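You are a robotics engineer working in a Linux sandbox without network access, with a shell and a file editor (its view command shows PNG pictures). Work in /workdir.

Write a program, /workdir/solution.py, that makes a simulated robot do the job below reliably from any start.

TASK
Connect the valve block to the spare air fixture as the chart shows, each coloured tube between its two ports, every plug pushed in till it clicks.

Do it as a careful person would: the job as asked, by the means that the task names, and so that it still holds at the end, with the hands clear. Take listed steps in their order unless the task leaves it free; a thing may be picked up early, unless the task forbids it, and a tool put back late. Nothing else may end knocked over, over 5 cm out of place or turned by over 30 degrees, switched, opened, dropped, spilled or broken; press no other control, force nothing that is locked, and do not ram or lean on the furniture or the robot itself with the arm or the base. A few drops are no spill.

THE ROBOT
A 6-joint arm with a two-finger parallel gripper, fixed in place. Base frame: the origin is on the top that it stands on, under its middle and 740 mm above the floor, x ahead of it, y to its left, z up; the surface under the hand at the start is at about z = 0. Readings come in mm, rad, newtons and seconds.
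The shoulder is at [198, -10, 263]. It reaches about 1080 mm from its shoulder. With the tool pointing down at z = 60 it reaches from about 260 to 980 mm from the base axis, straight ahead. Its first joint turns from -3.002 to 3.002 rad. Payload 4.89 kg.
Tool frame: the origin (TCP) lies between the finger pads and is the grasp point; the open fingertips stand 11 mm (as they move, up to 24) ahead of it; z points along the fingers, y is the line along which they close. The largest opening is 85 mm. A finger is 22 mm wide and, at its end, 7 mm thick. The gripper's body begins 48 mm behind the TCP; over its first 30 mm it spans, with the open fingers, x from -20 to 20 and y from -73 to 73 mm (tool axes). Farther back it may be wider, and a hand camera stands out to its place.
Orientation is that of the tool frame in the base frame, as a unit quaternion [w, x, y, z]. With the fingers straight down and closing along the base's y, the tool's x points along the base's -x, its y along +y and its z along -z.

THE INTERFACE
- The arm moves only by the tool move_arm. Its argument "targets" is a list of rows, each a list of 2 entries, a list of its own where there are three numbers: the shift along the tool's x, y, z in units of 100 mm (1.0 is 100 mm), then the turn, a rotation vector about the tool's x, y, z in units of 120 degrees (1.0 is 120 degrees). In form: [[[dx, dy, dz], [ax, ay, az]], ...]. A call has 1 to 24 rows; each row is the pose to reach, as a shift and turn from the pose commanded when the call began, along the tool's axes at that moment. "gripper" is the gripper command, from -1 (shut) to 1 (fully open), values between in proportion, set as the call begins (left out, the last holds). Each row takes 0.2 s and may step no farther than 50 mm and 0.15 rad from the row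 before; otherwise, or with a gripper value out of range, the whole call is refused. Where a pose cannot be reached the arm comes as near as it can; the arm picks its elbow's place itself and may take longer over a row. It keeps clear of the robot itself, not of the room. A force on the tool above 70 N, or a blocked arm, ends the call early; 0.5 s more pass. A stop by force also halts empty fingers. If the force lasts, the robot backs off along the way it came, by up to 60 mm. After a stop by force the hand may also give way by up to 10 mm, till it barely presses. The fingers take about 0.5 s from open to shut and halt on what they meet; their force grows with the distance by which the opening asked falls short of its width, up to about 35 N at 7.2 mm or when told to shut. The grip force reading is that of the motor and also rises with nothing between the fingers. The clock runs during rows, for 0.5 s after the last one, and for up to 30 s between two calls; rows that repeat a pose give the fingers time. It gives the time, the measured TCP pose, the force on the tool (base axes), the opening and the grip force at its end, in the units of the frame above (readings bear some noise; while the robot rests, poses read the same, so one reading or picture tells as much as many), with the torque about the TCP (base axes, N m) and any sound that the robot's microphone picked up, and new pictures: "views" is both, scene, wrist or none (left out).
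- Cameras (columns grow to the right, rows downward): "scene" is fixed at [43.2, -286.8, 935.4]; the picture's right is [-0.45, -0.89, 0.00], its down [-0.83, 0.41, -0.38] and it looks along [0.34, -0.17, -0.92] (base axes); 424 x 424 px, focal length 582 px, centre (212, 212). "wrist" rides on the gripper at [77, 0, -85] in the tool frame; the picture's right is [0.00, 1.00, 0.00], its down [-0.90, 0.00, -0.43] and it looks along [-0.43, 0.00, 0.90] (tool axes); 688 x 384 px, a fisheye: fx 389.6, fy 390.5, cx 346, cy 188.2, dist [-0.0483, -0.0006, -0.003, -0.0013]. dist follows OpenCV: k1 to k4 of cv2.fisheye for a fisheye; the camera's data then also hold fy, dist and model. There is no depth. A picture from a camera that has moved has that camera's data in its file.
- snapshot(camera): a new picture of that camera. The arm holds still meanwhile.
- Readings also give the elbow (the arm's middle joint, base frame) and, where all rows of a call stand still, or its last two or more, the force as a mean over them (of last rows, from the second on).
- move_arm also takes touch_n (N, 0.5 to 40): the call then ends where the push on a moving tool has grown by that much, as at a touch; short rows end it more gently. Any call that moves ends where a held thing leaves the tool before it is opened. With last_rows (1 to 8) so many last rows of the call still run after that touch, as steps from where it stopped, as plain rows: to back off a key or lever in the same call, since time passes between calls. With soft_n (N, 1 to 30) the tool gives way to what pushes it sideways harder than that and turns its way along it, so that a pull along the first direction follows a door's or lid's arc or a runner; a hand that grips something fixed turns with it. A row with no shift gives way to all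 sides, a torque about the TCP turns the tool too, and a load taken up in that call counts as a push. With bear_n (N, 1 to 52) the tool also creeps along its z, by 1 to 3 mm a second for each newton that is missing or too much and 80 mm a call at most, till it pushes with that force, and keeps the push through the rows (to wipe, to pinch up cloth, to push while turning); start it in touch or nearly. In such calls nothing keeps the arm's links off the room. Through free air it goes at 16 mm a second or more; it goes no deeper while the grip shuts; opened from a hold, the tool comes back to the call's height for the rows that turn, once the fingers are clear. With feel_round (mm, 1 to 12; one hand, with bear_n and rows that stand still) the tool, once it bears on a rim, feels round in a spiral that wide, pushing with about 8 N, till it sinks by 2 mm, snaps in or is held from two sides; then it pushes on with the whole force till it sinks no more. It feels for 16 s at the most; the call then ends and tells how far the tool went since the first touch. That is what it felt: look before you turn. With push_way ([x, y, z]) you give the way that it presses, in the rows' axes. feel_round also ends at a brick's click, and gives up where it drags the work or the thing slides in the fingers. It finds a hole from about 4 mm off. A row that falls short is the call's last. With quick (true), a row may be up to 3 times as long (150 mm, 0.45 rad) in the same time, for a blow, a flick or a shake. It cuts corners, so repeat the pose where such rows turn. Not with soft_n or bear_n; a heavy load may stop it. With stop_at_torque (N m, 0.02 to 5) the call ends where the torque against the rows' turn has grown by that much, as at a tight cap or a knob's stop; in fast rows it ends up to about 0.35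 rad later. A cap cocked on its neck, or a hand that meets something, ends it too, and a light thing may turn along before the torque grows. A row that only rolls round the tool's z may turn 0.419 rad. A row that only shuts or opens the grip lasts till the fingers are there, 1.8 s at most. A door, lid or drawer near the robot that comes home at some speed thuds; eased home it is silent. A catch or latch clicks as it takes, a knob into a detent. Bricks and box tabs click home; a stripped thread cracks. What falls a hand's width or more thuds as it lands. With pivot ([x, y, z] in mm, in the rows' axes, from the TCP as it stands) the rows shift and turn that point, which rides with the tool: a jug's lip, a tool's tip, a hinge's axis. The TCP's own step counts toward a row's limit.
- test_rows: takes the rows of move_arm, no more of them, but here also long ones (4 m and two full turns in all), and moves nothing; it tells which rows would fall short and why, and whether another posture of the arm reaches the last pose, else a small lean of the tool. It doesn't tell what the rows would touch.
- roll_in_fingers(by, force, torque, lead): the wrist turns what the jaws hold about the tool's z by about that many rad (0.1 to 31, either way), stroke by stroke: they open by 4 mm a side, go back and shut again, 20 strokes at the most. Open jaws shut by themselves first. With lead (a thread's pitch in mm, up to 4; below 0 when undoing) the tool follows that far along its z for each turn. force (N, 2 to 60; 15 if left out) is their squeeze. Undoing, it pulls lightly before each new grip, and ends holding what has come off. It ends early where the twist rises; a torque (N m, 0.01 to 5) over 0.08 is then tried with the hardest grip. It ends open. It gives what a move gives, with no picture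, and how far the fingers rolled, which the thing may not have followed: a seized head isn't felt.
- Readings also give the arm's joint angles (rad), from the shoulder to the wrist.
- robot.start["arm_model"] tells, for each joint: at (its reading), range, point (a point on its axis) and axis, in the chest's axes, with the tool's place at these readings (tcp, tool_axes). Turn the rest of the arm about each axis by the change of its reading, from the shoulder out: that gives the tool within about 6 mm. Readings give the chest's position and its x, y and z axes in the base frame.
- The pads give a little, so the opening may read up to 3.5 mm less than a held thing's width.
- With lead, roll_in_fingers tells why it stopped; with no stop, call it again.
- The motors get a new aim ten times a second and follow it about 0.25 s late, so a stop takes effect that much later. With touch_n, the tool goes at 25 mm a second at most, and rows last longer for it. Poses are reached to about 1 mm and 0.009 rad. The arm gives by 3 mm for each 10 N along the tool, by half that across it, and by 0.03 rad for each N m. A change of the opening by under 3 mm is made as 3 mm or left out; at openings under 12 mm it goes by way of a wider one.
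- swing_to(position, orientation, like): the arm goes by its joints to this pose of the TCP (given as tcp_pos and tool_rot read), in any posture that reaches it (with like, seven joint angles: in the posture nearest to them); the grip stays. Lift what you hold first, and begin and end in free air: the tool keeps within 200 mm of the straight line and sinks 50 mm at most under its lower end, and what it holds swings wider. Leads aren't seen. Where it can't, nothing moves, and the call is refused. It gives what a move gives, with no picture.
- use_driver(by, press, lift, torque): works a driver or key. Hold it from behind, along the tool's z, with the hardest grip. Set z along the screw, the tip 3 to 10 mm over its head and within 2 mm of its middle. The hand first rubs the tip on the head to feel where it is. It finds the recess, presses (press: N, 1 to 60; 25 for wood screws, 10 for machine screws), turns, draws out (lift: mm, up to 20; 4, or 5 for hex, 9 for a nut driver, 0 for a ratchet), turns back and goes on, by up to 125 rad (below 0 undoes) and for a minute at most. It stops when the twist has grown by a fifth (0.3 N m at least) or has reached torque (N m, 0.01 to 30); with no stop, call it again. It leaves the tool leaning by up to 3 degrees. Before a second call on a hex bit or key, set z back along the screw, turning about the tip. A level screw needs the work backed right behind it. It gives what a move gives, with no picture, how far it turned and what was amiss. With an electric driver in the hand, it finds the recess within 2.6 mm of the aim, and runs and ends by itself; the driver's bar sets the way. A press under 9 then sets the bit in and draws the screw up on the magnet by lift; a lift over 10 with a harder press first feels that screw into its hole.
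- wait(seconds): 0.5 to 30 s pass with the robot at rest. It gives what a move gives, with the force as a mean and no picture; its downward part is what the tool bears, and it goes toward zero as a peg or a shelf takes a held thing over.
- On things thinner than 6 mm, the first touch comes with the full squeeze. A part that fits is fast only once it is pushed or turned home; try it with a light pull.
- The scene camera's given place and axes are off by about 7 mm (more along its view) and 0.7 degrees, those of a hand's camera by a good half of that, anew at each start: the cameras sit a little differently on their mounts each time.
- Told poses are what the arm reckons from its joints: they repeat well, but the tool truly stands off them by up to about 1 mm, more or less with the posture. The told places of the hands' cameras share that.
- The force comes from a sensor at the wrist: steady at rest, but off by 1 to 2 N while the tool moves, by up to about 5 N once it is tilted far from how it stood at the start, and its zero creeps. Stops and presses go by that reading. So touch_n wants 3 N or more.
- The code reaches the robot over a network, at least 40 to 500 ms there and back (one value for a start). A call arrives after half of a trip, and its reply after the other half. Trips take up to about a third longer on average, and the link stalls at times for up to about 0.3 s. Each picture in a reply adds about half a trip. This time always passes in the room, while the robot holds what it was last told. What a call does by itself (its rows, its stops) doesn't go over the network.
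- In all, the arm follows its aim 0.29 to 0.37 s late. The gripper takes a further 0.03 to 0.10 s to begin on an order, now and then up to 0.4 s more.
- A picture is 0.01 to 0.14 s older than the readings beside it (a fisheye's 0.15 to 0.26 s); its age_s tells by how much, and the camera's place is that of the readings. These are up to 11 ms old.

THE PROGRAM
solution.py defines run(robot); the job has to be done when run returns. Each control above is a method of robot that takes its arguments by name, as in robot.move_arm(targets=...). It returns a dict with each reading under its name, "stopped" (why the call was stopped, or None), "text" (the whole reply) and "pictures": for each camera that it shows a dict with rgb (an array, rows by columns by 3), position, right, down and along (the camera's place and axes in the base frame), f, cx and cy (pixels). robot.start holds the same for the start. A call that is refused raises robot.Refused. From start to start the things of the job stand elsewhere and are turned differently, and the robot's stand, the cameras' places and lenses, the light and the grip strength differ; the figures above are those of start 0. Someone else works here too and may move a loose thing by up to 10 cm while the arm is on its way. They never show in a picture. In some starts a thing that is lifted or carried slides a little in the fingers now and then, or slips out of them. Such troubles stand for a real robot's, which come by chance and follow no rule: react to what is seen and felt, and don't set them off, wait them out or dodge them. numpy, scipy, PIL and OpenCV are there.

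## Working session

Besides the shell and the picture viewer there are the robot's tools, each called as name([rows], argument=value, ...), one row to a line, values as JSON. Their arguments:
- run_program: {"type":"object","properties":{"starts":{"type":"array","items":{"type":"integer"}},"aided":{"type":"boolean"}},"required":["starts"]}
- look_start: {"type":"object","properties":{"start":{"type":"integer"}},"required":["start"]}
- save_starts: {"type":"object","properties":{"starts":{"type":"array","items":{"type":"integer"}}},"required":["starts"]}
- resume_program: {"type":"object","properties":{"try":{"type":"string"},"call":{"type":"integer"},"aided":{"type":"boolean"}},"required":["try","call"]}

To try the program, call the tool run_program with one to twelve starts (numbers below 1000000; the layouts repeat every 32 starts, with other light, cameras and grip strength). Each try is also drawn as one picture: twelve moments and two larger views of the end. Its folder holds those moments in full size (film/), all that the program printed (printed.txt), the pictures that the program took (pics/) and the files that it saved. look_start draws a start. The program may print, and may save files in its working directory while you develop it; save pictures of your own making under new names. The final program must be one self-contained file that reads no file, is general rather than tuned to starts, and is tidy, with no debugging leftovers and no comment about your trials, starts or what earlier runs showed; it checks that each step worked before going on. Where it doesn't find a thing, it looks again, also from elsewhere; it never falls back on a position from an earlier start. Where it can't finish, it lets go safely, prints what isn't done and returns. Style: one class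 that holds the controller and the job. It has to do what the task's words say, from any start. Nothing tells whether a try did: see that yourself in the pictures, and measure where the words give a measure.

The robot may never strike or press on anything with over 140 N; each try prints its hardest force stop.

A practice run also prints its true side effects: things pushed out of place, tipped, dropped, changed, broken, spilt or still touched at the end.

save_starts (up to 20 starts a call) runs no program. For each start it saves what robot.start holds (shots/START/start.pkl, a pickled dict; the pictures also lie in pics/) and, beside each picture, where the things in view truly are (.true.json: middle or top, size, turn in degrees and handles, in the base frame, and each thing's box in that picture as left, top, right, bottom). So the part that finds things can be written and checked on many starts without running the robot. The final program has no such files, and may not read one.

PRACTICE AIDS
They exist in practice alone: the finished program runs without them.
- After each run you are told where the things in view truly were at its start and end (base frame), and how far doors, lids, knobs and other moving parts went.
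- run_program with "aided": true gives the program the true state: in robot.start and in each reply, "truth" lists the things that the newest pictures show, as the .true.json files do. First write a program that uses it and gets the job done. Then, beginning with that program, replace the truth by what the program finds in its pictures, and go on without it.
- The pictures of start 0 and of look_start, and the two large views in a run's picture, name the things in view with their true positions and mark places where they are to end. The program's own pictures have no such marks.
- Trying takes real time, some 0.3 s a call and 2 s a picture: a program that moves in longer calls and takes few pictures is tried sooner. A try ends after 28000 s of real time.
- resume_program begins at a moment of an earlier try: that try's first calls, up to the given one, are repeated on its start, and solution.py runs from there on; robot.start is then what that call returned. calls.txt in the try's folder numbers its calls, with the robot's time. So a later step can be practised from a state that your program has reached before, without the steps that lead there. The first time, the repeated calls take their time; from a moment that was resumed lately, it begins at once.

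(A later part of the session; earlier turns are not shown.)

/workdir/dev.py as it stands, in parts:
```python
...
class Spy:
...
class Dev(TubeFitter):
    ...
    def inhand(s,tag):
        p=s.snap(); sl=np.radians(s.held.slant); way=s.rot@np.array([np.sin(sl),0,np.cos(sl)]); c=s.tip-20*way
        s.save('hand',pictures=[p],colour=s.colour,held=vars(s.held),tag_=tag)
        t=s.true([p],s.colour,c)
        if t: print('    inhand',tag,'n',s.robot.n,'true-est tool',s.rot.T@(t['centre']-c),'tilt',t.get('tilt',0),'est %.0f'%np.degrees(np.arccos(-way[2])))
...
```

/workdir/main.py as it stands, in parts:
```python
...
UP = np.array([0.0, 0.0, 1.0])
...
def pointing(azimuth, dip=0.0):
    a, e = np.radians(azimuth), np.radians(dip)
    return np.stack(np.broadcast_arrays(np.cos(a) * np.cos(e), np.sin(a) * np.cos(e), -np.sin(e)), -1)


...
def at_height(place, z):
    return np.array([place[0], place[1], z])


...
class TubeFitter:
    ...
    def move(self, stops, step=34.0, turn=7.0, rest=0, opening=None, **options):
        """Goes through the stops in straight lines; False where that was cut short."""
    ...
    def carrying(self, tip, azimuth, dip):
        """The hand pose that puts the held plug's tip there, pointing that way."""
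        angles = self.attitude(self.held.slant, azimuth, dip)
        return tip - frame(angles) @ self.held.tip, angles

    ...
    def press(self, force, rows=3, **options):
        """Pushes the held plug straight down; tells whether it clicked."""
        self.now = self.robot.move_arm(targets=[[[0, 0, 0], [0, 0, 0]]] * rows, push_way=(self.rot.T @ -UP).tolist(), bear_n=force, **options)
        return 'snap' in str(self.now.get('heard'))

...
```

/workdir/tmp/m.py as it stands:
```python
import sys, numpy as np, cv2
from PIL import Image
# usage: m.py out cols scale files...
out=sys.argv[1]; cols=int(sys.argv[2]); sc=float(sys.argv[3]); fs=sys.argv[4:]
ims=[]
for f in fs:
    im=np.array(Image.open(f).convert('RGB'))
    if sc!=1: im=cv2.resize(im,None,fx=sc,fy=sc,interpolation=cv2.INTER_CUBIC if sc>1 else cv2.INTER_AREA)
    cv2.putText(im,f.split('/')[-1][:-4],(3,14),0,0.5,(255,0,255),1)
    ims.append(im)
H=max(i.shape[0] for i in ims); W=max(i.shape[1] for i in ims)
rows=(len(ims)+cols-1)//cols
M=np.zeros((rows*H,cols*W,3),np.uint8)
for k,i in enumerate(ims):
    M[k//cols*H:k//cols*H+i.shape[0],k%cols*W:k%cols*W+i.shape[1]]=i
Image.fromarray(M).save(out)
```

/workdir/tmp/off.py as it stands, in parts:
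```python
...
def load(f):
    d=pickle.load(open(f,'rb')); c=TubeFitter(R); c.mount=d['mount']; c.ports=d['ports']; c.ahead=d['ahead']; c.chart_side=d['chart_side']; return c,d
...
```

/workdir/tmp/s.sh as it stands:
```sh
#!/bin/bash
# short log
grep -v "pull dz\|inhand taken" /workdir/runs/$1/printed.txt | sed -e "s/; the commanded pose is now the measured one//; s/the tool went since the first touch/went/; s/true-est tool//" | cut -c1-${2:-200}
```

run_program(starts=[0,3], aided=true)

```text
start 0: the program ran to its end; ended at 605 s after 259 calls; force stops 0; side effects: none; picture: runs/016_start0/film.png
truly, at the start (base frame, mm): red air tube middle [209.0, -222.0, 4.0]; red plug middle [352.0, -215.0, 6.0], turned -87.0 degrees; red plug middle [65.0, -232.0, 6.0], turned -87.0 degrees; blue air tube middle [251.0, -675.0, 4.0]; blue plug middle [391.0, -711.0, 6.0], turned -105.0 degrees; blue plug middle [113.0, -635.0, 6.0], turned -105.0 degrees; yellow air tube middle [293.0, -270.0, 4.0]; yellow plug middle [436.0, -262.0, 6.0], turned -86.0 degrees; yellow plug middle [149.0, -283.0, 6.0], turned -86.0 degrees; black air tube middle [299.0, -615.0, 4.0]; black plug middle [441.0, -634.0, 6.0], turned -99.0 degrees; black plug middle [157.0, -592.0, 6.0], turned -99.0 degrees; white air tube middle [272.0, -305.0, 4.0]; white plug middle [416.0, -299.0, 6.0], turned -87.0 degrees; white plug middle [128.0, -315.0, 6.0], turned -87.0 degrees
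truly, at the end (base frame, mm): red air tube middle [209.0, -222.0, 4.0]; red plug middle [352.0, -215.0, 6.0], turned -87.0 degrees; red plug middle [65.0, -232.0, 6.0], turned -87.0 degrees; blue air tube middle [378.0, -498.0, 77.0]; blue plug middle [280.0, -481.0, 59.0], turned 73.0 degrees; blue plug middle [499.0, -488.0, 11.0], turned 97.0 degrees; yellow air tube middle [293.0, -270.0, 4.0]; yellow plug middle [436.0, -262.0, 6.0], turned -86.0 degrees; yellow plug middle [149.0, -283.0, 6.0], turned -86.0 degrees; black air tube middle [298.0, -617.0, 4.0]; black plug middle [436.0, -656.0, 6.0], turned -113.0 degrees; black plug middle [156.0, -591.0, 6.0], turned -97.0 degrees; white air tube middle [355.0, -528.0, 8.0]; white plug middle [452.0, -630.0, 6.0], turned 57.0 degrees; white plug middle [308.0, -399.0, 8.0], turned 2.0 degrees; tube chart middle [613.0, -453.0, 133.0], turned -91.0 degrees
ake True n 131 slant 35.0 kind (35.0, 0, 0.0) depth 5.3 open 24.0 clut 0.0 gap 14.0 [ 8.3 -0.  42.8]
    inhand taken n 132 true-est tool [0.2 0.4 0.8] tilt 90 est 90
   ! call 134 t 294.9 pos [ 405.9 -490.7  267.6] F [0.6, 0.0, 1.5] gap 30.5 ['heard: thud']
WHERE dropped n 137 [([453.0, -628.0, 6.0], 90, 'az -47 r 252'), ([308.0, -399.0, 8.0], 95, 'az 59 r 54')]
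  STEER
WHERE steered n 148 [([453.0, -628.0, 6.0], 90, 'az -47 r 252'), ([308.0, -399.0, 8.0], 95, 'az 59 r 54')]
  STEER
WHERE steered2 n 159 [([453.0, -628.0, 6.0], 90, 'az -47 r 252'), ([308.0, -399.0, 8.0], 95, 'az 59 r 54')]
== second white n 159 t 369.4
  find 12 white 150.0 n 166  0.47 [ 284. -349.   18.   -3.   -3.] err [-16.3  49.7  10.1] dip -2 
  find 13 white 40.0 n 173  0.58 [ 305. -407.    9.   89.    3.] err [-2.5  0.1  0.8] dip -2 
  STEER
== first blue n 181 t 423.5
  find 14 blue 330.0 n 189  0.95 [ 121. -636.    6.  167.   -0.] err [0.2 0.5 0.2] dip 0 | 0.92 [ 382. -709.    6.  344.   -0.] err [-1.4 -0.1  0.2] dip 0 
  find 15 blue 40.0 n 198  0.91 [ 383. -709.    6.  345.   -0.] err [-0.7 -0.2  0.2] dip 0 
  take True n 203 slant 45.0 kind (45.0, 0, 0.0) depth 5.3 open 24.0 clut 0.0 gap 14.0 [12.4 -0.  40.5]
    inhand taken n 204 true-est tool [0.5 0.3 0.7] tilt 90 est 90
    inhand over n 211 true-est tool [-0.   0.1  0.4] tilt 3 est 0
   ! call 214 t 494.5 pos [ 260.4 -475.    74.9] F [1.2, 0.6, 2.6] gap 14.0 ['the tool went since the first touch: [-1.2, 0.6, -14.0]', 'heard: snap']
    pull dz 0.2 1.0 2.6 -6.9 True
  push True n 215 az 162 tip-port [  2.3  -0.5 -13.4] ang [162.1  49.4  -0.4]
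   ! call 217 t 500.8 pos [ 237.6 -468.    97.2] F [1.1, 0.4, 0.8] gap 20.5 ["out of reach, approached as far as the arm can: row 3 (row 3: the arm would meet the robot's body; short by 4."]
WHERE landed n 220 [([462.0, -611.0, 11.0], 63, 'az -35 r 224')]
  find 18 blue 150.0 n 227  0.99 [ 456. -607.   16.  317.   29.] err [-0.8 -1.   0.9] dip 2 | 0.64 [ 278. -513.   46.  124.   45.] err [ -5.3 -26.9 -18.8] dip -44 
  take True n 232 slant 35.0 kind (35.0, 0, -12.0) depth 5.3 open 24.0 clut 8.3 gap 14.0 [ 8.8 -0.  42.2]
    inhand taken n 233 true-est tool [-1.7  0.2  0.3] tilt 65 est 61
   ! call 236 t 543.0 pos [ 402.7 -424.1  266.9] F [0.4, 0.3, 2.4] gap 30.5 ['heard: thud']
WHERE dropped n 239 [([484.0, -403.0, 13.0], 55, 'az 21 r 219')]
  STEER
WHERE steered n 249 [([499.0, -478.0, 11.0], 65, 'az 1 r 219')]
  STEER
WHERE steered2 n 259 [([499.0, -488.0, 11.0], 64, 'az -2 r 219')]

start 3: the program ran to its end; ended at 472 s after 252 calls; force stops 0; side effects: none; picture: runs/016_start3/film.png
truly, at the start (base frame, mm): red air tube middle [288.0, -272.0, 4.0]; red plug middle [426.0, -314.0, 6.0], turned -106.0 degrees; red plug middle [149.0, -234.0, 6.0], turned -106.0 degrees; blue air tube middle [299.0, -706.0, 4.0]; blue plug middle [442.0, -683.0, 6.0], turned -82.0 degrees; blue plug middle [156.0, -724.0, 6.0], turned -82.0 degrees; yellow air tube middle [302.0, -359.0, 4.0]; yellow plug middle [441.0, -396.0, 6.0], turned -104.0 degrees; yellow plug middle [162.0, -325.0, 6.0], turned -104.0 degrees; black air tube middle [371.0, -766.0, 4.0]; black plug middle [512.0, -795.0, 6.0], turned -103.0 degrees; black plug middle [231.0, -732.0, 6.0], turned -103.0 degrees; white air tube middle [357.0, -231.0, 4.0]; white plug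 middle [501.0, -229.0, 6.0], turned -88.0 degrees; white plug middle [213.0, -238.0, 6.0], turned -88.0 degrees; tube chart middle [617.0, -550.0, 133.0], turned -89.0 degrees
truly, at the end (base frame, mm): red air tube middle [288.0, -272.0, 4.0]; red plug middle [426.0, -314.0, 6.0], turned -106.0 degrees; red plug middle [149.0, -234.0, 6.0], turned -106.0 degrees; blue air tube middle [377.0, -595.0, 82.0]; blue plug middle [496.0, -586.0, 13.0], turned -81.0 degrees; blue plug middle [280.0, -581.0, 59.0], turned -107.0 degrees; yellow air tube middle [302.0, -358.0, 4.0]; yellow plug middle [441.0, -396.0, 6.0], turned -107.0 degrees; yellow plug middle [162.0, -325.0, 6.0], turned -104.0 degrees; black air tube middle [371.0, -766.0, 4.0]; black plug middle [512.0, -795.0, 6.0], turned -103.0 degrees; black plug middle [231.0, -732.0, 6.0], turned -103.0 degrees; white air tube middle [360.0, -494.0, 87.0]; white plug middle [280.0, -545.0, 59.0], turned 115.0 degrees; white plug middle [402.0, -403.0, 14.0], turned 175.0 degrees; tube chart middle [617.0, -550.0, 133.0], turned -89.0 degrees
ol went since the first touch: [-0.8, -0.6, -13.7]', 'heard: snap']
    pull dz 0.2 0.3 1.4 -7.9 True
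  push True n 48 az 205 tip-port [  1.2   0.1 -13. ] ang [204.4  56.   -0.4]
WHERE landed n 53 [([430.0, -418.0, 14.0], 53, 'az 40 r 196')]
  find 5 white 150.0 n 60  0.39 [ 285. -449.   18.   -3.   -4.] err [ 12.6  95.8 -40.3] dip -85 
  find 6 white 40.0 n 67 
  find 7 white 150.0 n 74  0.37 [ 529. -507.   27.   79.  -13.] err [100.2 -81.7  15. ] dip -24 
  find 8 white 40.0 n 81 
  find 9 white 150.0 n 88 
  find 10 white 150.0 n 103  0.61 [ 281. -641.   14.    8.   10.] err [  8.8 -94.9 -46.2] dip -79 
  find 11 white 40.0 n 110  0.39 [ 284. -640.   14.    3.   -7.] err [ 11.7 -94.6 -43.7] dip -82 
  find 12 white 150.0 n 118 
  find 13 white 150.0 n 125 
WHERE dropped n 127 [([430.0, -418.0, 14.0], 53, 'az 40 r 196')]
  STEER
WHERE steered n 137 [([408.0, -407.0, 12.0], 59, 'az 47 r 188')]
  STEER
WHERE steered2 n 147 [([404.0, -404.0, 14.0], 54, 'az 49 r 188')]
== second white n 147 t 266.2
  find 14 white 150.0 n 154 
  find 15 white 150.0 n 161  0.36 [ 529. -508.   27.   80.    5.] err [126.1 -96.   12.1] dip -31 
  find 16 white 40.0 n 168 
  STEER
== first blue n 176 t 322.1
  find 17 blue 330.0 n 184  0.96 [ 433. -683.    6.    9.    0.] err [-1.   0.7  0.2] dip 0 | 0.90 [ 165. -723.    6.  189.   -0.] err [ 1.5 -0.3  0.2] dip 0 
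  find 18 blue 40.0 n 192  0.89 [ 165. -724.    6.  188.   -0.] err [ 0.8 -0.7  0.2] dip 0 
  take True n 197 slant 45.0 kind (45.0, 0, 0.0) depth 5.3 open 24.0 clut 0.0 gap 14.0 [12.3  0.  40.3]
    inhand taken n 198 true-est tool [ 0.4 -0.   0.7] tilt 90 est 90
    inhand over n 204 true-est tool [ 1.2  0.8 -0.1] tilt 1 est 0
   ! call 207 t 376.8 pos [ 260.2 -575.8   76.3] F [1.6, 0.1, 0.4] gap 14.0 ['the tool went since the first touch: [-1.3, 0.1, -10.9]', 'heard: snap']
    pull dz 0.2 0.0 0.4 -7.0 True
  push True n 208 az 162 tip-port [  0.1  -0.8 -13.2] ang [162.3  47.2  -0.6]
WHERE landed n 213 [([455.0, -705.0, 13.0], 57, 'az -35 r 214')]
  find 21 blue 150.0 n 220  1.00 [ 451. -700.   18.  312.   36.] err [ 0.6 -0.3  0.7] dip 3 
  take True n 225 slant 35.0 kind (35.0, 0, 0.0) depth 10.0 open 24.0 clut 0.0 gap 13.7 [10.7  0.  38.9]
    inhand taken n 226 true-est tool [-0.2 -0.5  0.7] tilt 57 est 54
WHERE dropped n 232 [([476.0, -507.0, 14.0], 51, 'az 21 r 209')]
  STEER
WHERE steered n 242 [([498.0, -576.0, 13.0], 57, 'az 1 r 217')]
  STEER
WHERE steered2 n 252 [([496.0, -586.0, 13.0], 56, 'az -1 r 215')]
```

```bash
cd /workdir; tmp/s.sh 016_start0 190 | head -24; tmp/s.sh 016_start3 190 | head -8; python3 tmp/m.py tmp/a.png 3 0.8 runs/016_start0/w_0*.png runs/016_start0/w_13*.png runs/016_start0/w_22* runs/016_start0/w_23* runs/016_start0/w_25* runs/016_start3/w_053* runs/016_start3/w_147* runs/016_start3/w_232* runs/016_start3/w_252*
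```

```text
survey True [ 2.6  3.8 -7.   0.1  0.6  0.3] [[279.9807502322306, -445.2585046409598, 52.71853445176183], [384.8154126159082, -445.4643013866951, 56.61022871537451]] -0.1
== first white n 13 t 29.1
  find 1 white 330.0 n 20  0.99 [ 406. -300.    6.    3.    0.] err [-1.9 -0.1  0.2] dip 0 | 0.74 [ 137. -315.    6.  183.    0.] err [ 0.6 -0.3  0.2] dip 0 
  find 2 white 40.0 n 31  0.99 [ 137. -315.    6.  184.   -0.] err [ 0.5 -0.8  0.2] dip 0 
  take True n 36 slant 45.0 kind (45.0, 0, 0.0) depth 5.3 open 24.0 clut 0.0 gap 14.0 [12.8  0.  40.4]
    inhand over n 43  [ 0.2 -0.3 -0.5] tilt 4 est 0
   ! call 46 t 107.8 pos [ 261.7 -460.8   75.2] F [0.4, 0.0, 5.2] gap 11.9 ['went: [0.1, -7.1, -15.3]']
   ! call 50 t 121.6 pos [ 256.9 -453.3   75.1] F [0.0, -0.8, 4.3] gap 11.9 ['went: [-5.6, -1.0, -13.1]']
   ! call 54 t 134.8 pos [ 258.  -452.2   76.1] F [-0.1, -0.2, 3.5] gap 11.9 ['went: [-6.7, -0.1, -12.2]']
   ! call 58 t 152.2 pos [ 266.8 -452.    82.1] F [0.0, -1.4, 3.9] gap 11.9 ['went: [0.4, -0.3, -5.6]']
   ! call 59 t 154.9 pos [ 266.5 -452.5   81.4] F [1.4, 4.9, 23.6] gap 11.9 []
   ! call 60 t 157.6 pos [ 266.3 -452.6   81. ] F [0.5, 5.0, 32.5] gap 11.9 []
  push False n 61 az 205 tip-port [7.7 4.3 0.8] ang [203.3  51.2  -2.7]
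  LAY LOOSE ('white', -240.0)
WHERE landed n 69 [([436.0, -671.0, 6.0], 90, 'az -55 r 274'), ([150.0, -688.0, 7.0], 77, 'az -118 r 275')]
  find 5 white 150.0 n 76 
  find 6 white 150.0 n 83  0.36 [ 523. -486.   41.  279.    5.] err [ 88.7 177.1  34.6] dip 5 
  find 7 white 40.0 n 95 
  find 8 white 150.0 n 104 
  find 9 white 150.0 n 119  0.98 [ 428. -673.    6.    7.   -0.] err [-0.5 -0.6  0.2] dip 0 | 0.65 [ 282. -540.   13.    2.   -5.] err [-145.7  131.1    7.6] dip 5 | 0.43 [ 523. -539.   76. 
  find 10 white 40.0 n 126  0.92 [ 427. -672.    6.    7.   -0.] err [-0.9 -0.2  0.2] dip 0 
  take True n 131 slant 35.0 kind (35.0, 0, 0.0) depth 5.3 open 24.0 clut 0.0 gap 14.0 [ 8.3 -0.  42.8]
   ! call 134 t 294.9 pos [ 405.9 -490.7  267.6] F [0.6, 0.0, 1.5] gap 30.5 ['heard: thud']
WHERE dropped n 137 [([453.0, -628.0, 6.0], 90, 'az -47 r 252'), ([308.0, -399.0, 8.0], 95, 'az 59 r 54')]
survey True [-1.2  0.4 -0.4 -0.2 -0.2 -0.3] [[280.59529609932804, -545.2018200054458, 53.09457534872884], [385.3972789748426, -545.0020918267302, 57.12341294903734]] 0.1
== first white n 13 t 24.2
  find 1 white 330.0 n 20  1.00 [ 493. -229.    6.    2.    0.] err [0.  0.3 0.2] dip 0 | 0.99 [ 221. -238.    6.  184.    0.] err [ 0.5 -0.7  0.2] dip 0 
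  find 2 white 40.0 n 30  0.96 [ 493. -230.    6.    2.    0.] err [-0.  -0.2  0.2] dip 0 
  take True n 36 slant 52.0 kind (52.0, 0, 0.0) depth 5.3 open 24.0 clut 0.0 gap 14.0 [14.7 -0.  38.3]
    inhand over n 44  [0.8 0.9 0.4] tilt 1 est 0
   ! call 47 t 84.6 pos [ 260.3 -555.1   73.5] F [2.2, -0.2, 1.4] gap 14.0 ['went: [-0.8, -0.6, -13.7]', 'heard: snap']
  push True n 48 az 205 tip-port [  1.2   0.1 -13. ] ang [204.4  56.   -0.4]
```

View /workdir/tmp/a.png

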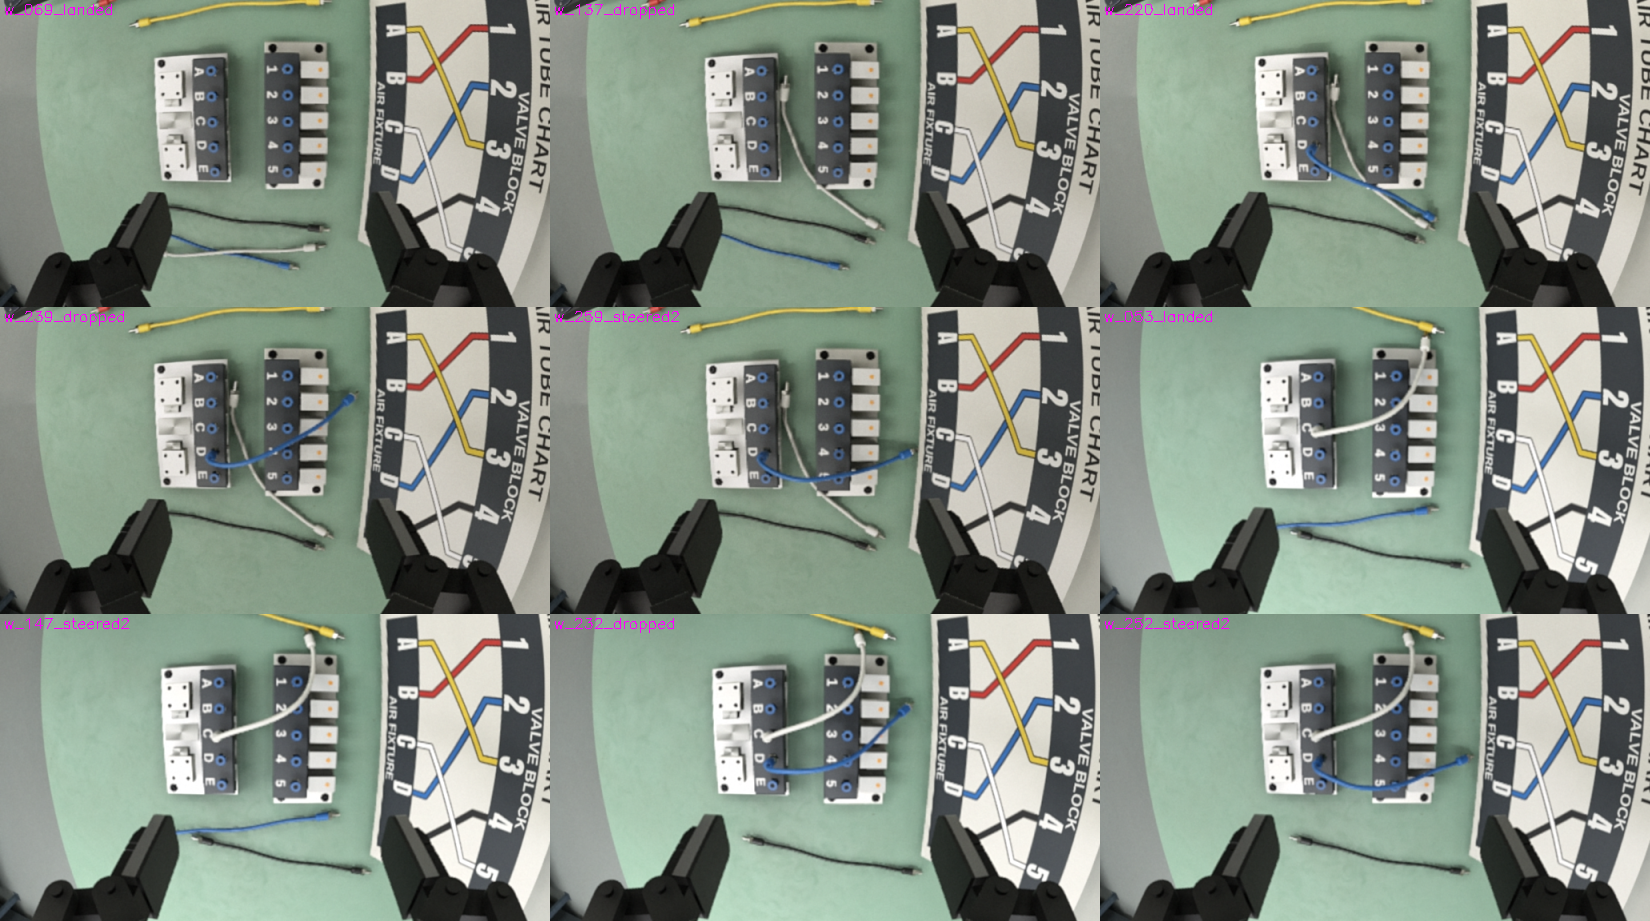

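```bash
cd /workdir && ls runs/016_start0/*.pkl | head -5; sed -n 36,47p runs/016_start0/calls.txt; cat > tmp/res.py <<'EOF'

def make(robot,f,cls=None):
    d=pickle.load(open(f,'rb')); cls=cls or Dev
    c=cls.__new__(cls); c.robot=Spy(robot); c.now=robot.start; c.shoulder=np.array([60,0,263.]); c.last_seen={}
    c.mount=d['mount']; c.ports=d['ports']; c.ahead=d['ahead']; c.chart_side=d['chart_side']; c.held=SimpleNamespace(**d['held']) if 'held' in d else None; c.colour=d.get('colour')
    return c
EOF
python3 - <<'EOF'
import pickle
d=pickle.load(open('/workdir/runs/016_start0/004_hand.pkl','rb')); print({k:v for k,v in d.items() if k in('held','tag_','colour')}); print([t for t in d['pictures'][0]['truth'] if 'white plug' in t['name']])
d.pop('pictures'); open('/workdir/tmp/st.pkl','wb').write(pickle.dumps(d))
EOF
cat > tmp/e3.py <<'EOF'

def run(robot):
    c=make(robot,'/workdir/tmp/st.pkl'); port=c.ports[0,2]; az=c.ahead+205
    def rep(t):
        print(t,'gap',c.now['finger_gap'],c.now['finger_force'],'F',c.now['force'],'T',c.now['wrist_torque'],'tip-port',c.tip-port,c.angles); c.inhand(t)
        print('      ',[(t['centre'],t.get('tilt'),t.get('yaw')) for t in c.robot.truth if t['name']=='white plug'][:2])
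    rep('start')
    c.move([c.carrying(port + 10.0 * UP, az, 90.0)], step=6.0, rest=2); rep('hover')
    c.move([c.carrying(port + 1.5 * UP, az, 90.0)], step=3.0, rest=1, touch_n=5.0); rep('near')
    for z in (0,-1.5,-3):
        c.move([c.carrying(port + z * UP, az, 90.0)], step=1.0, rest=2); rep('z%.1f'%z)
    c.press(20.,feel_round=4.); rep('pressed')
EOF
cat main.py dev.py tmp/res.py tmp/e3.py > solution.py
```

```text
runs/016_start0/001_find.pkl
runs/016_start0/002_find.pkl
runs/016_start0/003_hand.pkl
runs/016_start0/004_hand.pkl
runs/016_start0/005_find.pkl
36 71.8 s move_arm
37 72.3 s snapshot
38 73.1 s test_rows
39 77.6 s move_arm
40 78.1 s test_rows
41 84.1 s move_arm
42 86.4 s move_arm
43 86.9 s snapshot
44 89.3 s move_arm
45 91.2 s move_arm
46 107.8 s move_arm
47 110.8 s move_arm
{'colour': 'white', 'held': {'slant': 45.0, 'tip': array([12.79931861,  0.        , 40.40199678])}, 'tag_': 'over'}
[{'name': 'white plug', 'centre': [431.0, -309.0, 15.0], 'size': [14.0, 12.0, 40.0], 'yaw': -33.0, 'tilt': 47, 'foot_top_z': [-3.0, 33.0]}, {'name': 'white plug', 'centre': [280.0, -445.0, 97.0], 'size': [14.0, 12.0, 40.0], 'yaw': -68.0, 'tilt': 4, 'foot_top_z': [77.0, 117.0]}]
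```

resume_program(try="016_start0", call=42, aided=true)

```text
start 0: the program ran to its end; ended at 111 s after 13 calls; force stops 0; side effects: white tube b is still touched; picture: runs/017_start0/film.png
truly, at the start (base frame, mm): red air tube middle [209.0, -222.0, 4.0]; red plug middle [352.0, -215.0, 6.0], turned -87.0 degrees; red plug middle [65.0, -232.0, 6.0], turned -87.0 degrees; blue air tube middle [251.0, -675.0, 4.0]; blue plug middle [391.0, -711.0, 6.0], turned -105.0 degrees; blue plug middle [113.0, -635.0, 6.0], turned -105.0 degrees; yellow air tube middle [293.0, -270.0, 4.0]; yellow plug middle [436.0, -262.0, 6.0], turned -86.0 degrees; yellow plug middle [149.0, -283.0, 6.0], turned -86.0 degrees; black air tube middle [299.0, -615.0, 4.0]; black plug middle [441.0, -634.0, 6.0], turned -99.0 degrees; black plug middle [157.0, -592.0, 6.0], turned -99.0 degrees; white air tube middle [272.0, -305.0, 4.0]; white plug middle [416.0, -299.0, 6.0], turned -87.0 degrees; white plug middle [128.0, -315.0, 6.0], turned -87.0 degrees
truly, at the end (base frame, mm): red air tube middle [209.0, -222.0, 4.0]; red plug middle [352.0, -215.0, 6.0], turned -87.0 degrees; blue air tube middle [251.0, -675.0, 4.0]; blue plug middle [391.0, -711.0, 6.0], turned -105.0 degrees; yellow air tube middle [293.0, -270.0, 4.0]; yellow plug middle [436.0, -262.0, 6.0], turned -86.0 degrees; yellow plug middle [149.0, -283.0, 6.0], turned -86.0 degrees; black air tube middle [299.0, -615.0, 4.0]; black plug middle [441.0, -634.0, 6.0], turned -99.0 degrees; white air tube middle [362.0, -387.0, 81.0]; white plug middle [445.0, -301.0, 12.0], turned -38.0 degrees; white plug middle [281.0, -445.0, 64.0], turned -73.0 degrees; tube chart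 middle [613.0, -453.0, 133.0], turned -91.0 degrees
start gap 14.0 34.9 F [-0.1, 0.4, 1.6] T [-0.07, 0.17, -0.04] tip-port [ 0.3  0.8 24.2] [204.9  44.8  -0.5]
    inhand start n 1 true-est tool [ 0.3 -0.3 -0.4] tilt 4 est 0
       [([431.0, -309.0, 15.0], 47, -33.0), ([280.0, -445.0, 97.0], 4, -68.0)]
hover gap 14.0 34.2 F [-0.4, 0.0, 2.1] T [-0.05, 0.18, -0.03] tip-port [ 0.4 -0.3 10.2] [205.   45.    0.2]
    inhand hover n 3 true-est tool [ 0.9  0.2 -1.1] tilt 3 est 0
       [([433.0, -310.0, 15.0], 47, -34.0), ([279.0, -446.0, 83.0], 3, -69.0)]
near gap 14.0 34.7 F [-0.1, -0.3, 2.2] T [-0.02, 0.21, 0.03] tip-port [-0.5 -0.1  1.9] [205.   45.    0.2]
    inhand near n 5 true-est tool [ 0.2 -0.4 -0.8] tilt 3 est 0
       [([434.0, -310.0, 15.0], 49, -35.0), ([279.0, -446.0, 75.0], 3, -69.0)]
z0.0 gap 14.0 34.4 F [0.1, 0.0, 3.3] T [-0.05, 0.11, 0.0] tip-port [ 0.2 -0.6  0.4] [204.9  45.1   0.3]
    inhand z0.0 n 7 true-est tool [ 0.8  0.3 -0.7] tilt 3 est 0
       [([435.0, -310.0, 15.0], 49, -35.0), ([279.0, -446.0, 73.0], 3, -69.0)]
z-1.5 gap 14.0 34.9 F [0.2, -0.1, 8.7] T [-0.1, 0.02, -0.11] tip-port [ 0.1 -0.5  0.3] [205.1  44.9   0. ]
    inhand z-1.5 n 9 true-est tool [ 0.8  0.2 -0.7] tilt 3 est 0
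       [([435.0, -309.0, 15.0], 49, -36.0), ([279.0, -446.0, 73.0], 3, -68.0)]
z-3.0 gap 14.0 34.8 F [0.2, 2.5, 22.2] T [0.09, -0.14, -0.03] tip-port [ 0.1 -0.5  0.3] [204.2  45.5  -0.5]
    inhand z-3.0 n 11 true-est tool [ 0.7  0.3 -0.6] tilt 3 est 1
       [([435.0, -309.0, 15.0], 49, -36.0), ([279.0, -446.0, 73.0], 3, -69.0)]
   ! call 12 t 110.2 pos [ 263.7 -451.9   80.9] F [-1.3, -1.1, 1.5] gap 14.0 ['the tool went since the first touch: [1.5, 2.3, -9.5]']
pressed gap 14.0 34.5 F [-1.3, -1.1, 1.5] T [-0.05, 0.21, -0.01] tip-port [  0.7   0.3 -10. ] [203.2  43.2   0.4]
    inhand pressed n 13 true-est tool [-0.7 -0.3 -1.2] tilt 2 est 2
       [([445.0, -301.0, 12.0], 61, -38.0), ([281.0, -445.0, 64.0], 2, -73.0)]
```

```bash
cd /workdir && cat > tmp/e3.py <<'EOF'

def run(robot):
    c=make(robot,'/workdir/tmp/st.pkl'); port=c.ports[0,2]; az=c.ahead+205
    A,B=pointing(az),pointing(az+90)
    def rep(t):
        print(t,'gap',c.now['finger_gap'],'F',c.now['force'],'tip-port',c.tip-port,c.angles,c.now.get('heard'))
    c.move([c.carrying(port + 3.0 * UP, az, 90.0)], step=6.0, rest=2); rep('hover')
    last=port; best=[]
    for a in np.arange(-4.5,2,1.0):
        line=''
        for b in np.arange(-2.5,2.6,1.0):
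            aim=port+a*A+b*B
            c.move([c.carrying(last+3*UP,az,90.)]*2+[c.carrying(aim+3*UP,az,90.)]*2+[c.carrying(aim-3*UP,az,90.)],step=2.5,rest=2); last=aim
            d=c.tip-aim
            line+=' | z%4.1f F%4.1f'%(d[2],c.now['force'][2])
            if d[2]<-2: best.append(aim)
        print('%4.1f'%a,line,c.now['finger_gap'])
    aim=np.mean(best,0); print('centre',(aim-port)@A,(aim-port)@B)
    c.move([c.carrying(last+3*UP,az,90.)]*2+[c.carrying(aim+3*UP,az,90.)]*2,step=2.5,rest=1); c.inhand('x')
    for z in np.arange(-3,-22,-2.):
        c.move([c.carrying(aim + z * UP, az, 90.0)], step=2.5, rest=2); rep('z%.1f'%z)
    c.inhand('end')
EOF
cat main.py dev.py tmp/res.py tmp/e3.py > solution.py
```

```text
(no output)
```

resume_program(try="016_start0", call=42, aided=true)

```text
start 0: the program ran to its end; ended at 254 s after 56 calls; force stops 0; side effects: white tube b is still touched; picture: runs/018_start0/film.png
truly, at the start (base frame, mm): red air tube middle [209.0, -222.0, 4.0]; red plug middle [352.0, -215.0, 6.0], turned -87.0 degrees; red plug middle [65.0, -232.0, 6.0], turned -87.0 degrees; blue air tube middle [251.0, -675.0, 4.0]; blue plug middle [391.0, -711.0, 6.0], turned -105.0 degrees; blue plug middle [113.0, -635.0, 6.0], turned -105.0 degrees; yellow air tube middle [293.0, -270.0, 4.0]; yellow plug middle [436.0, -262.0, 6.0], turned -86.0 degrees; yellow plug middle [149.0, -283.0, 6.0], turned -86.0 degrees; black air tube middle [299.0, -615.0, 4.0]; black plug middle [441.0, -634.0, 6.0], turned -99.0 degrees; black plug middle [157.0, -592.0, 6.0], turned -99.0 degrees; white air tube middle [272.0, -305.0, 4.0]; white plug middle [416.0, -299.0, 6.0], turned -87.0 degrees; white plug middle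 [128.0, -315.0, 6.0], turned -87.0 degrees
truly, at the end (base frame, mm): red air tube middle [209.0, -222.0, 4.0]; red plug middle [352.0, -215.0, 6.0], turned -87.0 degrees; blue air tube middle [251.0, -675.0, 4.0]; blue plug middle [391.0, -711.0, 6.0], turned -105.0 degrees; yellow air tube middle [293.0, -270.0, 4.0]; yellow plug middle [436.0, -262.0, 6.0], turned -86.0 degrees; yellow plug middle [149.0, -283.0, 6.0], turned -86.0 degrees; black air tube middle [299.0, -615.0, 4.0]; black plug middle [441.0, -634.0, 6.0], turned -99.0 degrees; white air tube middle [362.0, -390.0, 81.0]; white plug middle [280.0, -445.0, 59.0], turned -74.0 degrees; tube chart middle [613.0, -453.0, 133.0], turned -91.0 degrees
hover gap 14.0 F [0.1, -0.3, 1.9] tip-port [ 0.1 -0.2  3.5] [204.8  45.    0.2] None
-4.5  | z 0.2 F12.5 | z 0.2 F22.7 | z-2.1 F27.1 | z-3.0 F26.9 | z-3.1 F25.9 | z-3.3 F25.9 14.0
-3.5  | z-3.4 F24.3 | z-3.8 F21.6 | z-3.8 F18.5 | z-3.8 F15.8 | z-3.9 F12.2 | z-3.9 F11.9 14.0
-2.5  | z-3.8 F 5.9 | z-4.0 F 3.7 | z-3.5 F 2.7 | z-3.2 F 1.9 | z-3.7 F 1.8 | z-3.0 F 1.7 14.0
-1.5  | z-2.6 F 1.4 | z-2.9 F 2.0 | z-3.3 F 1.4 | z-2.8 F 1.9 | z-2.6 F 2.0 | z-3.5 F 1.6 14.0
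-0.5  | z-3.0 F 1.7 | z-2.4 F 2.1 | z-3.5 F 1.4 | z-2.8 F 1.9 | z-3.4 F 1.9 | z-2.9 F 1.5 13.5
 0.5  | z-2.9 F 2.5 | z-2.2 F 1.7 | z-3.9 F 2.0 | z-2.6 F 1.3 | z-3.1 F 2.0 | z-2.7 F 1.9 13.5
 1.5  | z-3.3 F 1.8 | z-3.6 F 2.0 | z-2.8 F 1.6 | z-2.4 F 1.9 | z-2.9 F 2.6 | z-3.4 F 2.1 13.5
centre -1.3499999999999746 0.09999999999992883
    inhand x n 45 true-est tool [-2.7 -0.3 -3.6] tilt 1 est 0
z-3.0 gap 13.5 F [0.3, 0.3, 1.4] tip-port [ 1.   0.6 -3.2] [204.6  44.7  -0.2] None
z-5.0 gap 13.5 F [0.4, 0.5, 1.8] tip-port [ 1.2  0.2 -4.1] [204.9  45.    0.3] None
z-7.0 gap 13.5 F [-0.3, 0.9, 3.4] tip-port [ 1.   0.4 -6.6] [205.1  45.4  -0.3] None
z-9.0 gap 13.5 F [-2.0, 3.2, 7.0] tip-port [ 1.   0.6 -8.3] [204.9  45.1  -0.1] None
z-11.0 gap 13.5 F [-2.5, 3.4, 7.2] tip-port [  0.9   0.5 -11.3] [204.9  45.1  -0.1] None
z-13.0 gap 13.5 F [-3.2, 1.5, 9.8] tip-port [  0.9   0.4 -12.1] [205.2  44.8   0.3] None
z-15.0 gap 13.5 F [-2.1, 4.7, 15.8] tip-port [  1.1   0.5 -13.5] [204.6  45.3  -0.1] None
   ! call 53 t 249.4 pos [ 263.4 -452.8   73. ] F [-2.5, 2.0, 11.5] gap 13.5 ['heard: snap']
z-17.0 gap 13.5 F [-2.5, 2.0, 11.5] tip-port [  1.    0.7 -17.4] [204.6  44.8  -0.2] snap
z-19.0 gap 13.5 F [-5.8, 4.4, 16.0] tip-port [  1.1   0.6 -17.9] [204.8  44.9  -0.1] None
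z-21.0 gap 14.0 F [-4.2, 8.5, 25.4] tip-port [  1.4   0.4 -18. ] [204.8  45.5  -0.3] None
    inhand end n 56 true-est tool [-2.2  0.5 -3.8] tilt 1 est 0
```

```bash
cd /workdir && cat > tmp/e3.py <<'EOF'

def run(robot):
    c=make(robot,'/workdir/tmp/st.pkl'); port=c.ports[0,2]; az=c.ahead+205
    c.robot=robot
    A,B=pointing(az),pointing(az+90)
    c.move([c.carrying(port + 3.0 * UP, az, 90.0)], step=6.0, rest=2)
    for a in np.arange(-4.5,2,1.0):
        line=''
        for b in np.arange(-2,2.6,1.0):
            aim=port+a*A+b*B
            c.move([c.carrying(at_height(c.tip,port[2]+2.5),az,90.)]*2+[c.carrying(aim+2.5*UP,az,90.)],step=6,rest=1)
            d0=c.tip-port
            c.move([c.carrying(aim-3*UP,az,90.)],step=1.0,rest=1,touch_n=3.5)
            d=c.tip-port
            line+=' | %4.1f,%4.1f z%4.1f F%4.1f%s'%(d@A,d@B,d[2],c.now['force'][2],'s' if c.now['stopped'] else ' ')
        print(line,c.now['finger_gap'])
    c.robot=Spy(robot); c.inhand('end')
EOF
cat main.py dev.py tmp/res.py tmp/e3.py > solution.py
```

```text
(no output)
```

resume_program(try="016_start0", call=42, aided=true)

```text
start 0: the program ran to its end; ended at 234 s after 72 calls; force stops 0; side effects: white tube b is still touched; picture: runs/019_start0/film.png
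truly, at the start (base frame, mm): red air tube middle [209.0, -222.0, 4.0]; red plug middle [352.0, -215.0, 6.0], turned -87.0 degrees; red plug middle [65.0, -232.0, 6.0], turned -87.0 degrees; blue air tube middle [251.0, -675.0, 4.0]; blue plug middle [391.0, -711.0, 6.0], turned -105.0 degrees; blue plug middle [113.0, -635.0, 6.0], turned -105.0 degrees; yellow air tube middle [293.0, -270.0, 4.0]; yellow plug middle [436.0, -262.0, 6.0], turned -86.0 degrees; yellow plug middle [149.0, -283.0, 6.0], turned -86.0 degrees; black air tube middle [299.0, -615.0, 4.0]; black plug middle [441.0, -634.0, 6.0], turned -99.0 degrees; black plug middle [157.0, -592.0, 6.0], turned -99.0 degrees; white air tube middle [272.0, -305.0, 4.0]; white plug middle [416.0, -299.0, 6.0], turned -87.0 degrees; white plug middle [128.0, -315.0, 6.0], turned -87.0 degrees
truly, at the end (base frame, mm): red air tube middle [209.0, -222.0, 4.0]; red plug middle [352.0, -215.0, 6.0], turned -87.0 degrees; blue air tube middle [251.0, -675.0, 4.0]; blue plug middle [391.0, -711.0, 6.0], turned -105.0 degrees; yellow air tube middle [293.0, -270.0, 4.0]; yellow plug middle [436.0, -262.0, 6.0], turned -86.0 degrees; yellow plug middle [149.0, -283.0, 6.0], turned -86.0 degrees; black air tube middle [299.0, -615.0, 4.0]; black plug middle [441.0, -634.0, 6.0], turned -99.0 degrees; white air tube middle [361.0, -390.0, 85.0]; white plug middle [443.0, -305.0, 12.0], turned -38.0 degrees; white plug middle [279.0, -449.0, 73.0], turned -75.0 degrees; tube chart middle [613.0, -453.0, 133.0], turned -91.0 degrees
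 | -3.9,-1.2 z-0.3 F 1.3s | -3.4,-0.8 z-0.8 F 2.1s | -5.5,-0.0 z 0.5 F 2.3s | -4.2, 0.5 z-0.2 F 1.5s | -4.8, 2.5 z 0.4 F 2.1s 14.0
 | -2.9,-2.3 z 0.4 F 1.9s | -2.9,-1.0 z-1.2 F 2.8s | -3.2, 0.4 z-1.3 F 2.0s | -3.6, 0.9 z-0.6 F 1.4s | -3.4, 2.4 z 0.3 F 2.7s 13.5
 | -2.3,-2.1 z 0.3 F 2.6s | -2.8,-0.5 z-1.4 F 1.9s | -3.1, 0.0 z-2.5 F 3.3  | -2.3, 0.4 z-0.8 F 2.5s | -2.3, 2.3 z 0.5 F 2.0s 13.5
 | -1.3,-1.8 z 0.2 F 2.1s | -2.3,-0.9 z-0.7 F 2.7s | -1.8, 0.2 z-0.3 F 2.5s | -1.6, 1.7 z 0.1 F 1.9s | -1.7, 1.9 z 0.3 F 2.0s 13.5
 | -0.3,-2.0 z 0.6 F 2.6s | -0.6,-0.9 z 0.1 F 2.5s | -0.2,-0.6 z 0.0 F 2.8s | -0.4, 1.5 z 0.1 F 2.4s | -0.3, 1.9 z 0.4 F 2.6s 13.5
 | -0.0,-2.2 z 0.1 F 2.2s |  0.5,-0.5 z 0.2 F 1.9s |  0.7,-0.4 z 0.3 F 2.7s |  0.7, 1.7 z 0.2 F 1.9s |  0.3, 2.2 z 0.5 F 2.2s 13.5
 |  1.7,-2.2 z 0.5 F 2.2s |  1.4,-1.2 z 0.3 F 2.9s |  1.7, 0.6 z 0.2 F 2.6s |  1.5, 0.3 z 0.4 F 2.6s |  1.3, 2.9 z 0.5 F 2.0s 13.5
    inhand end n 1 true-est tool [ 1.  -0.1 -0.6] tilt 5 est 0
```

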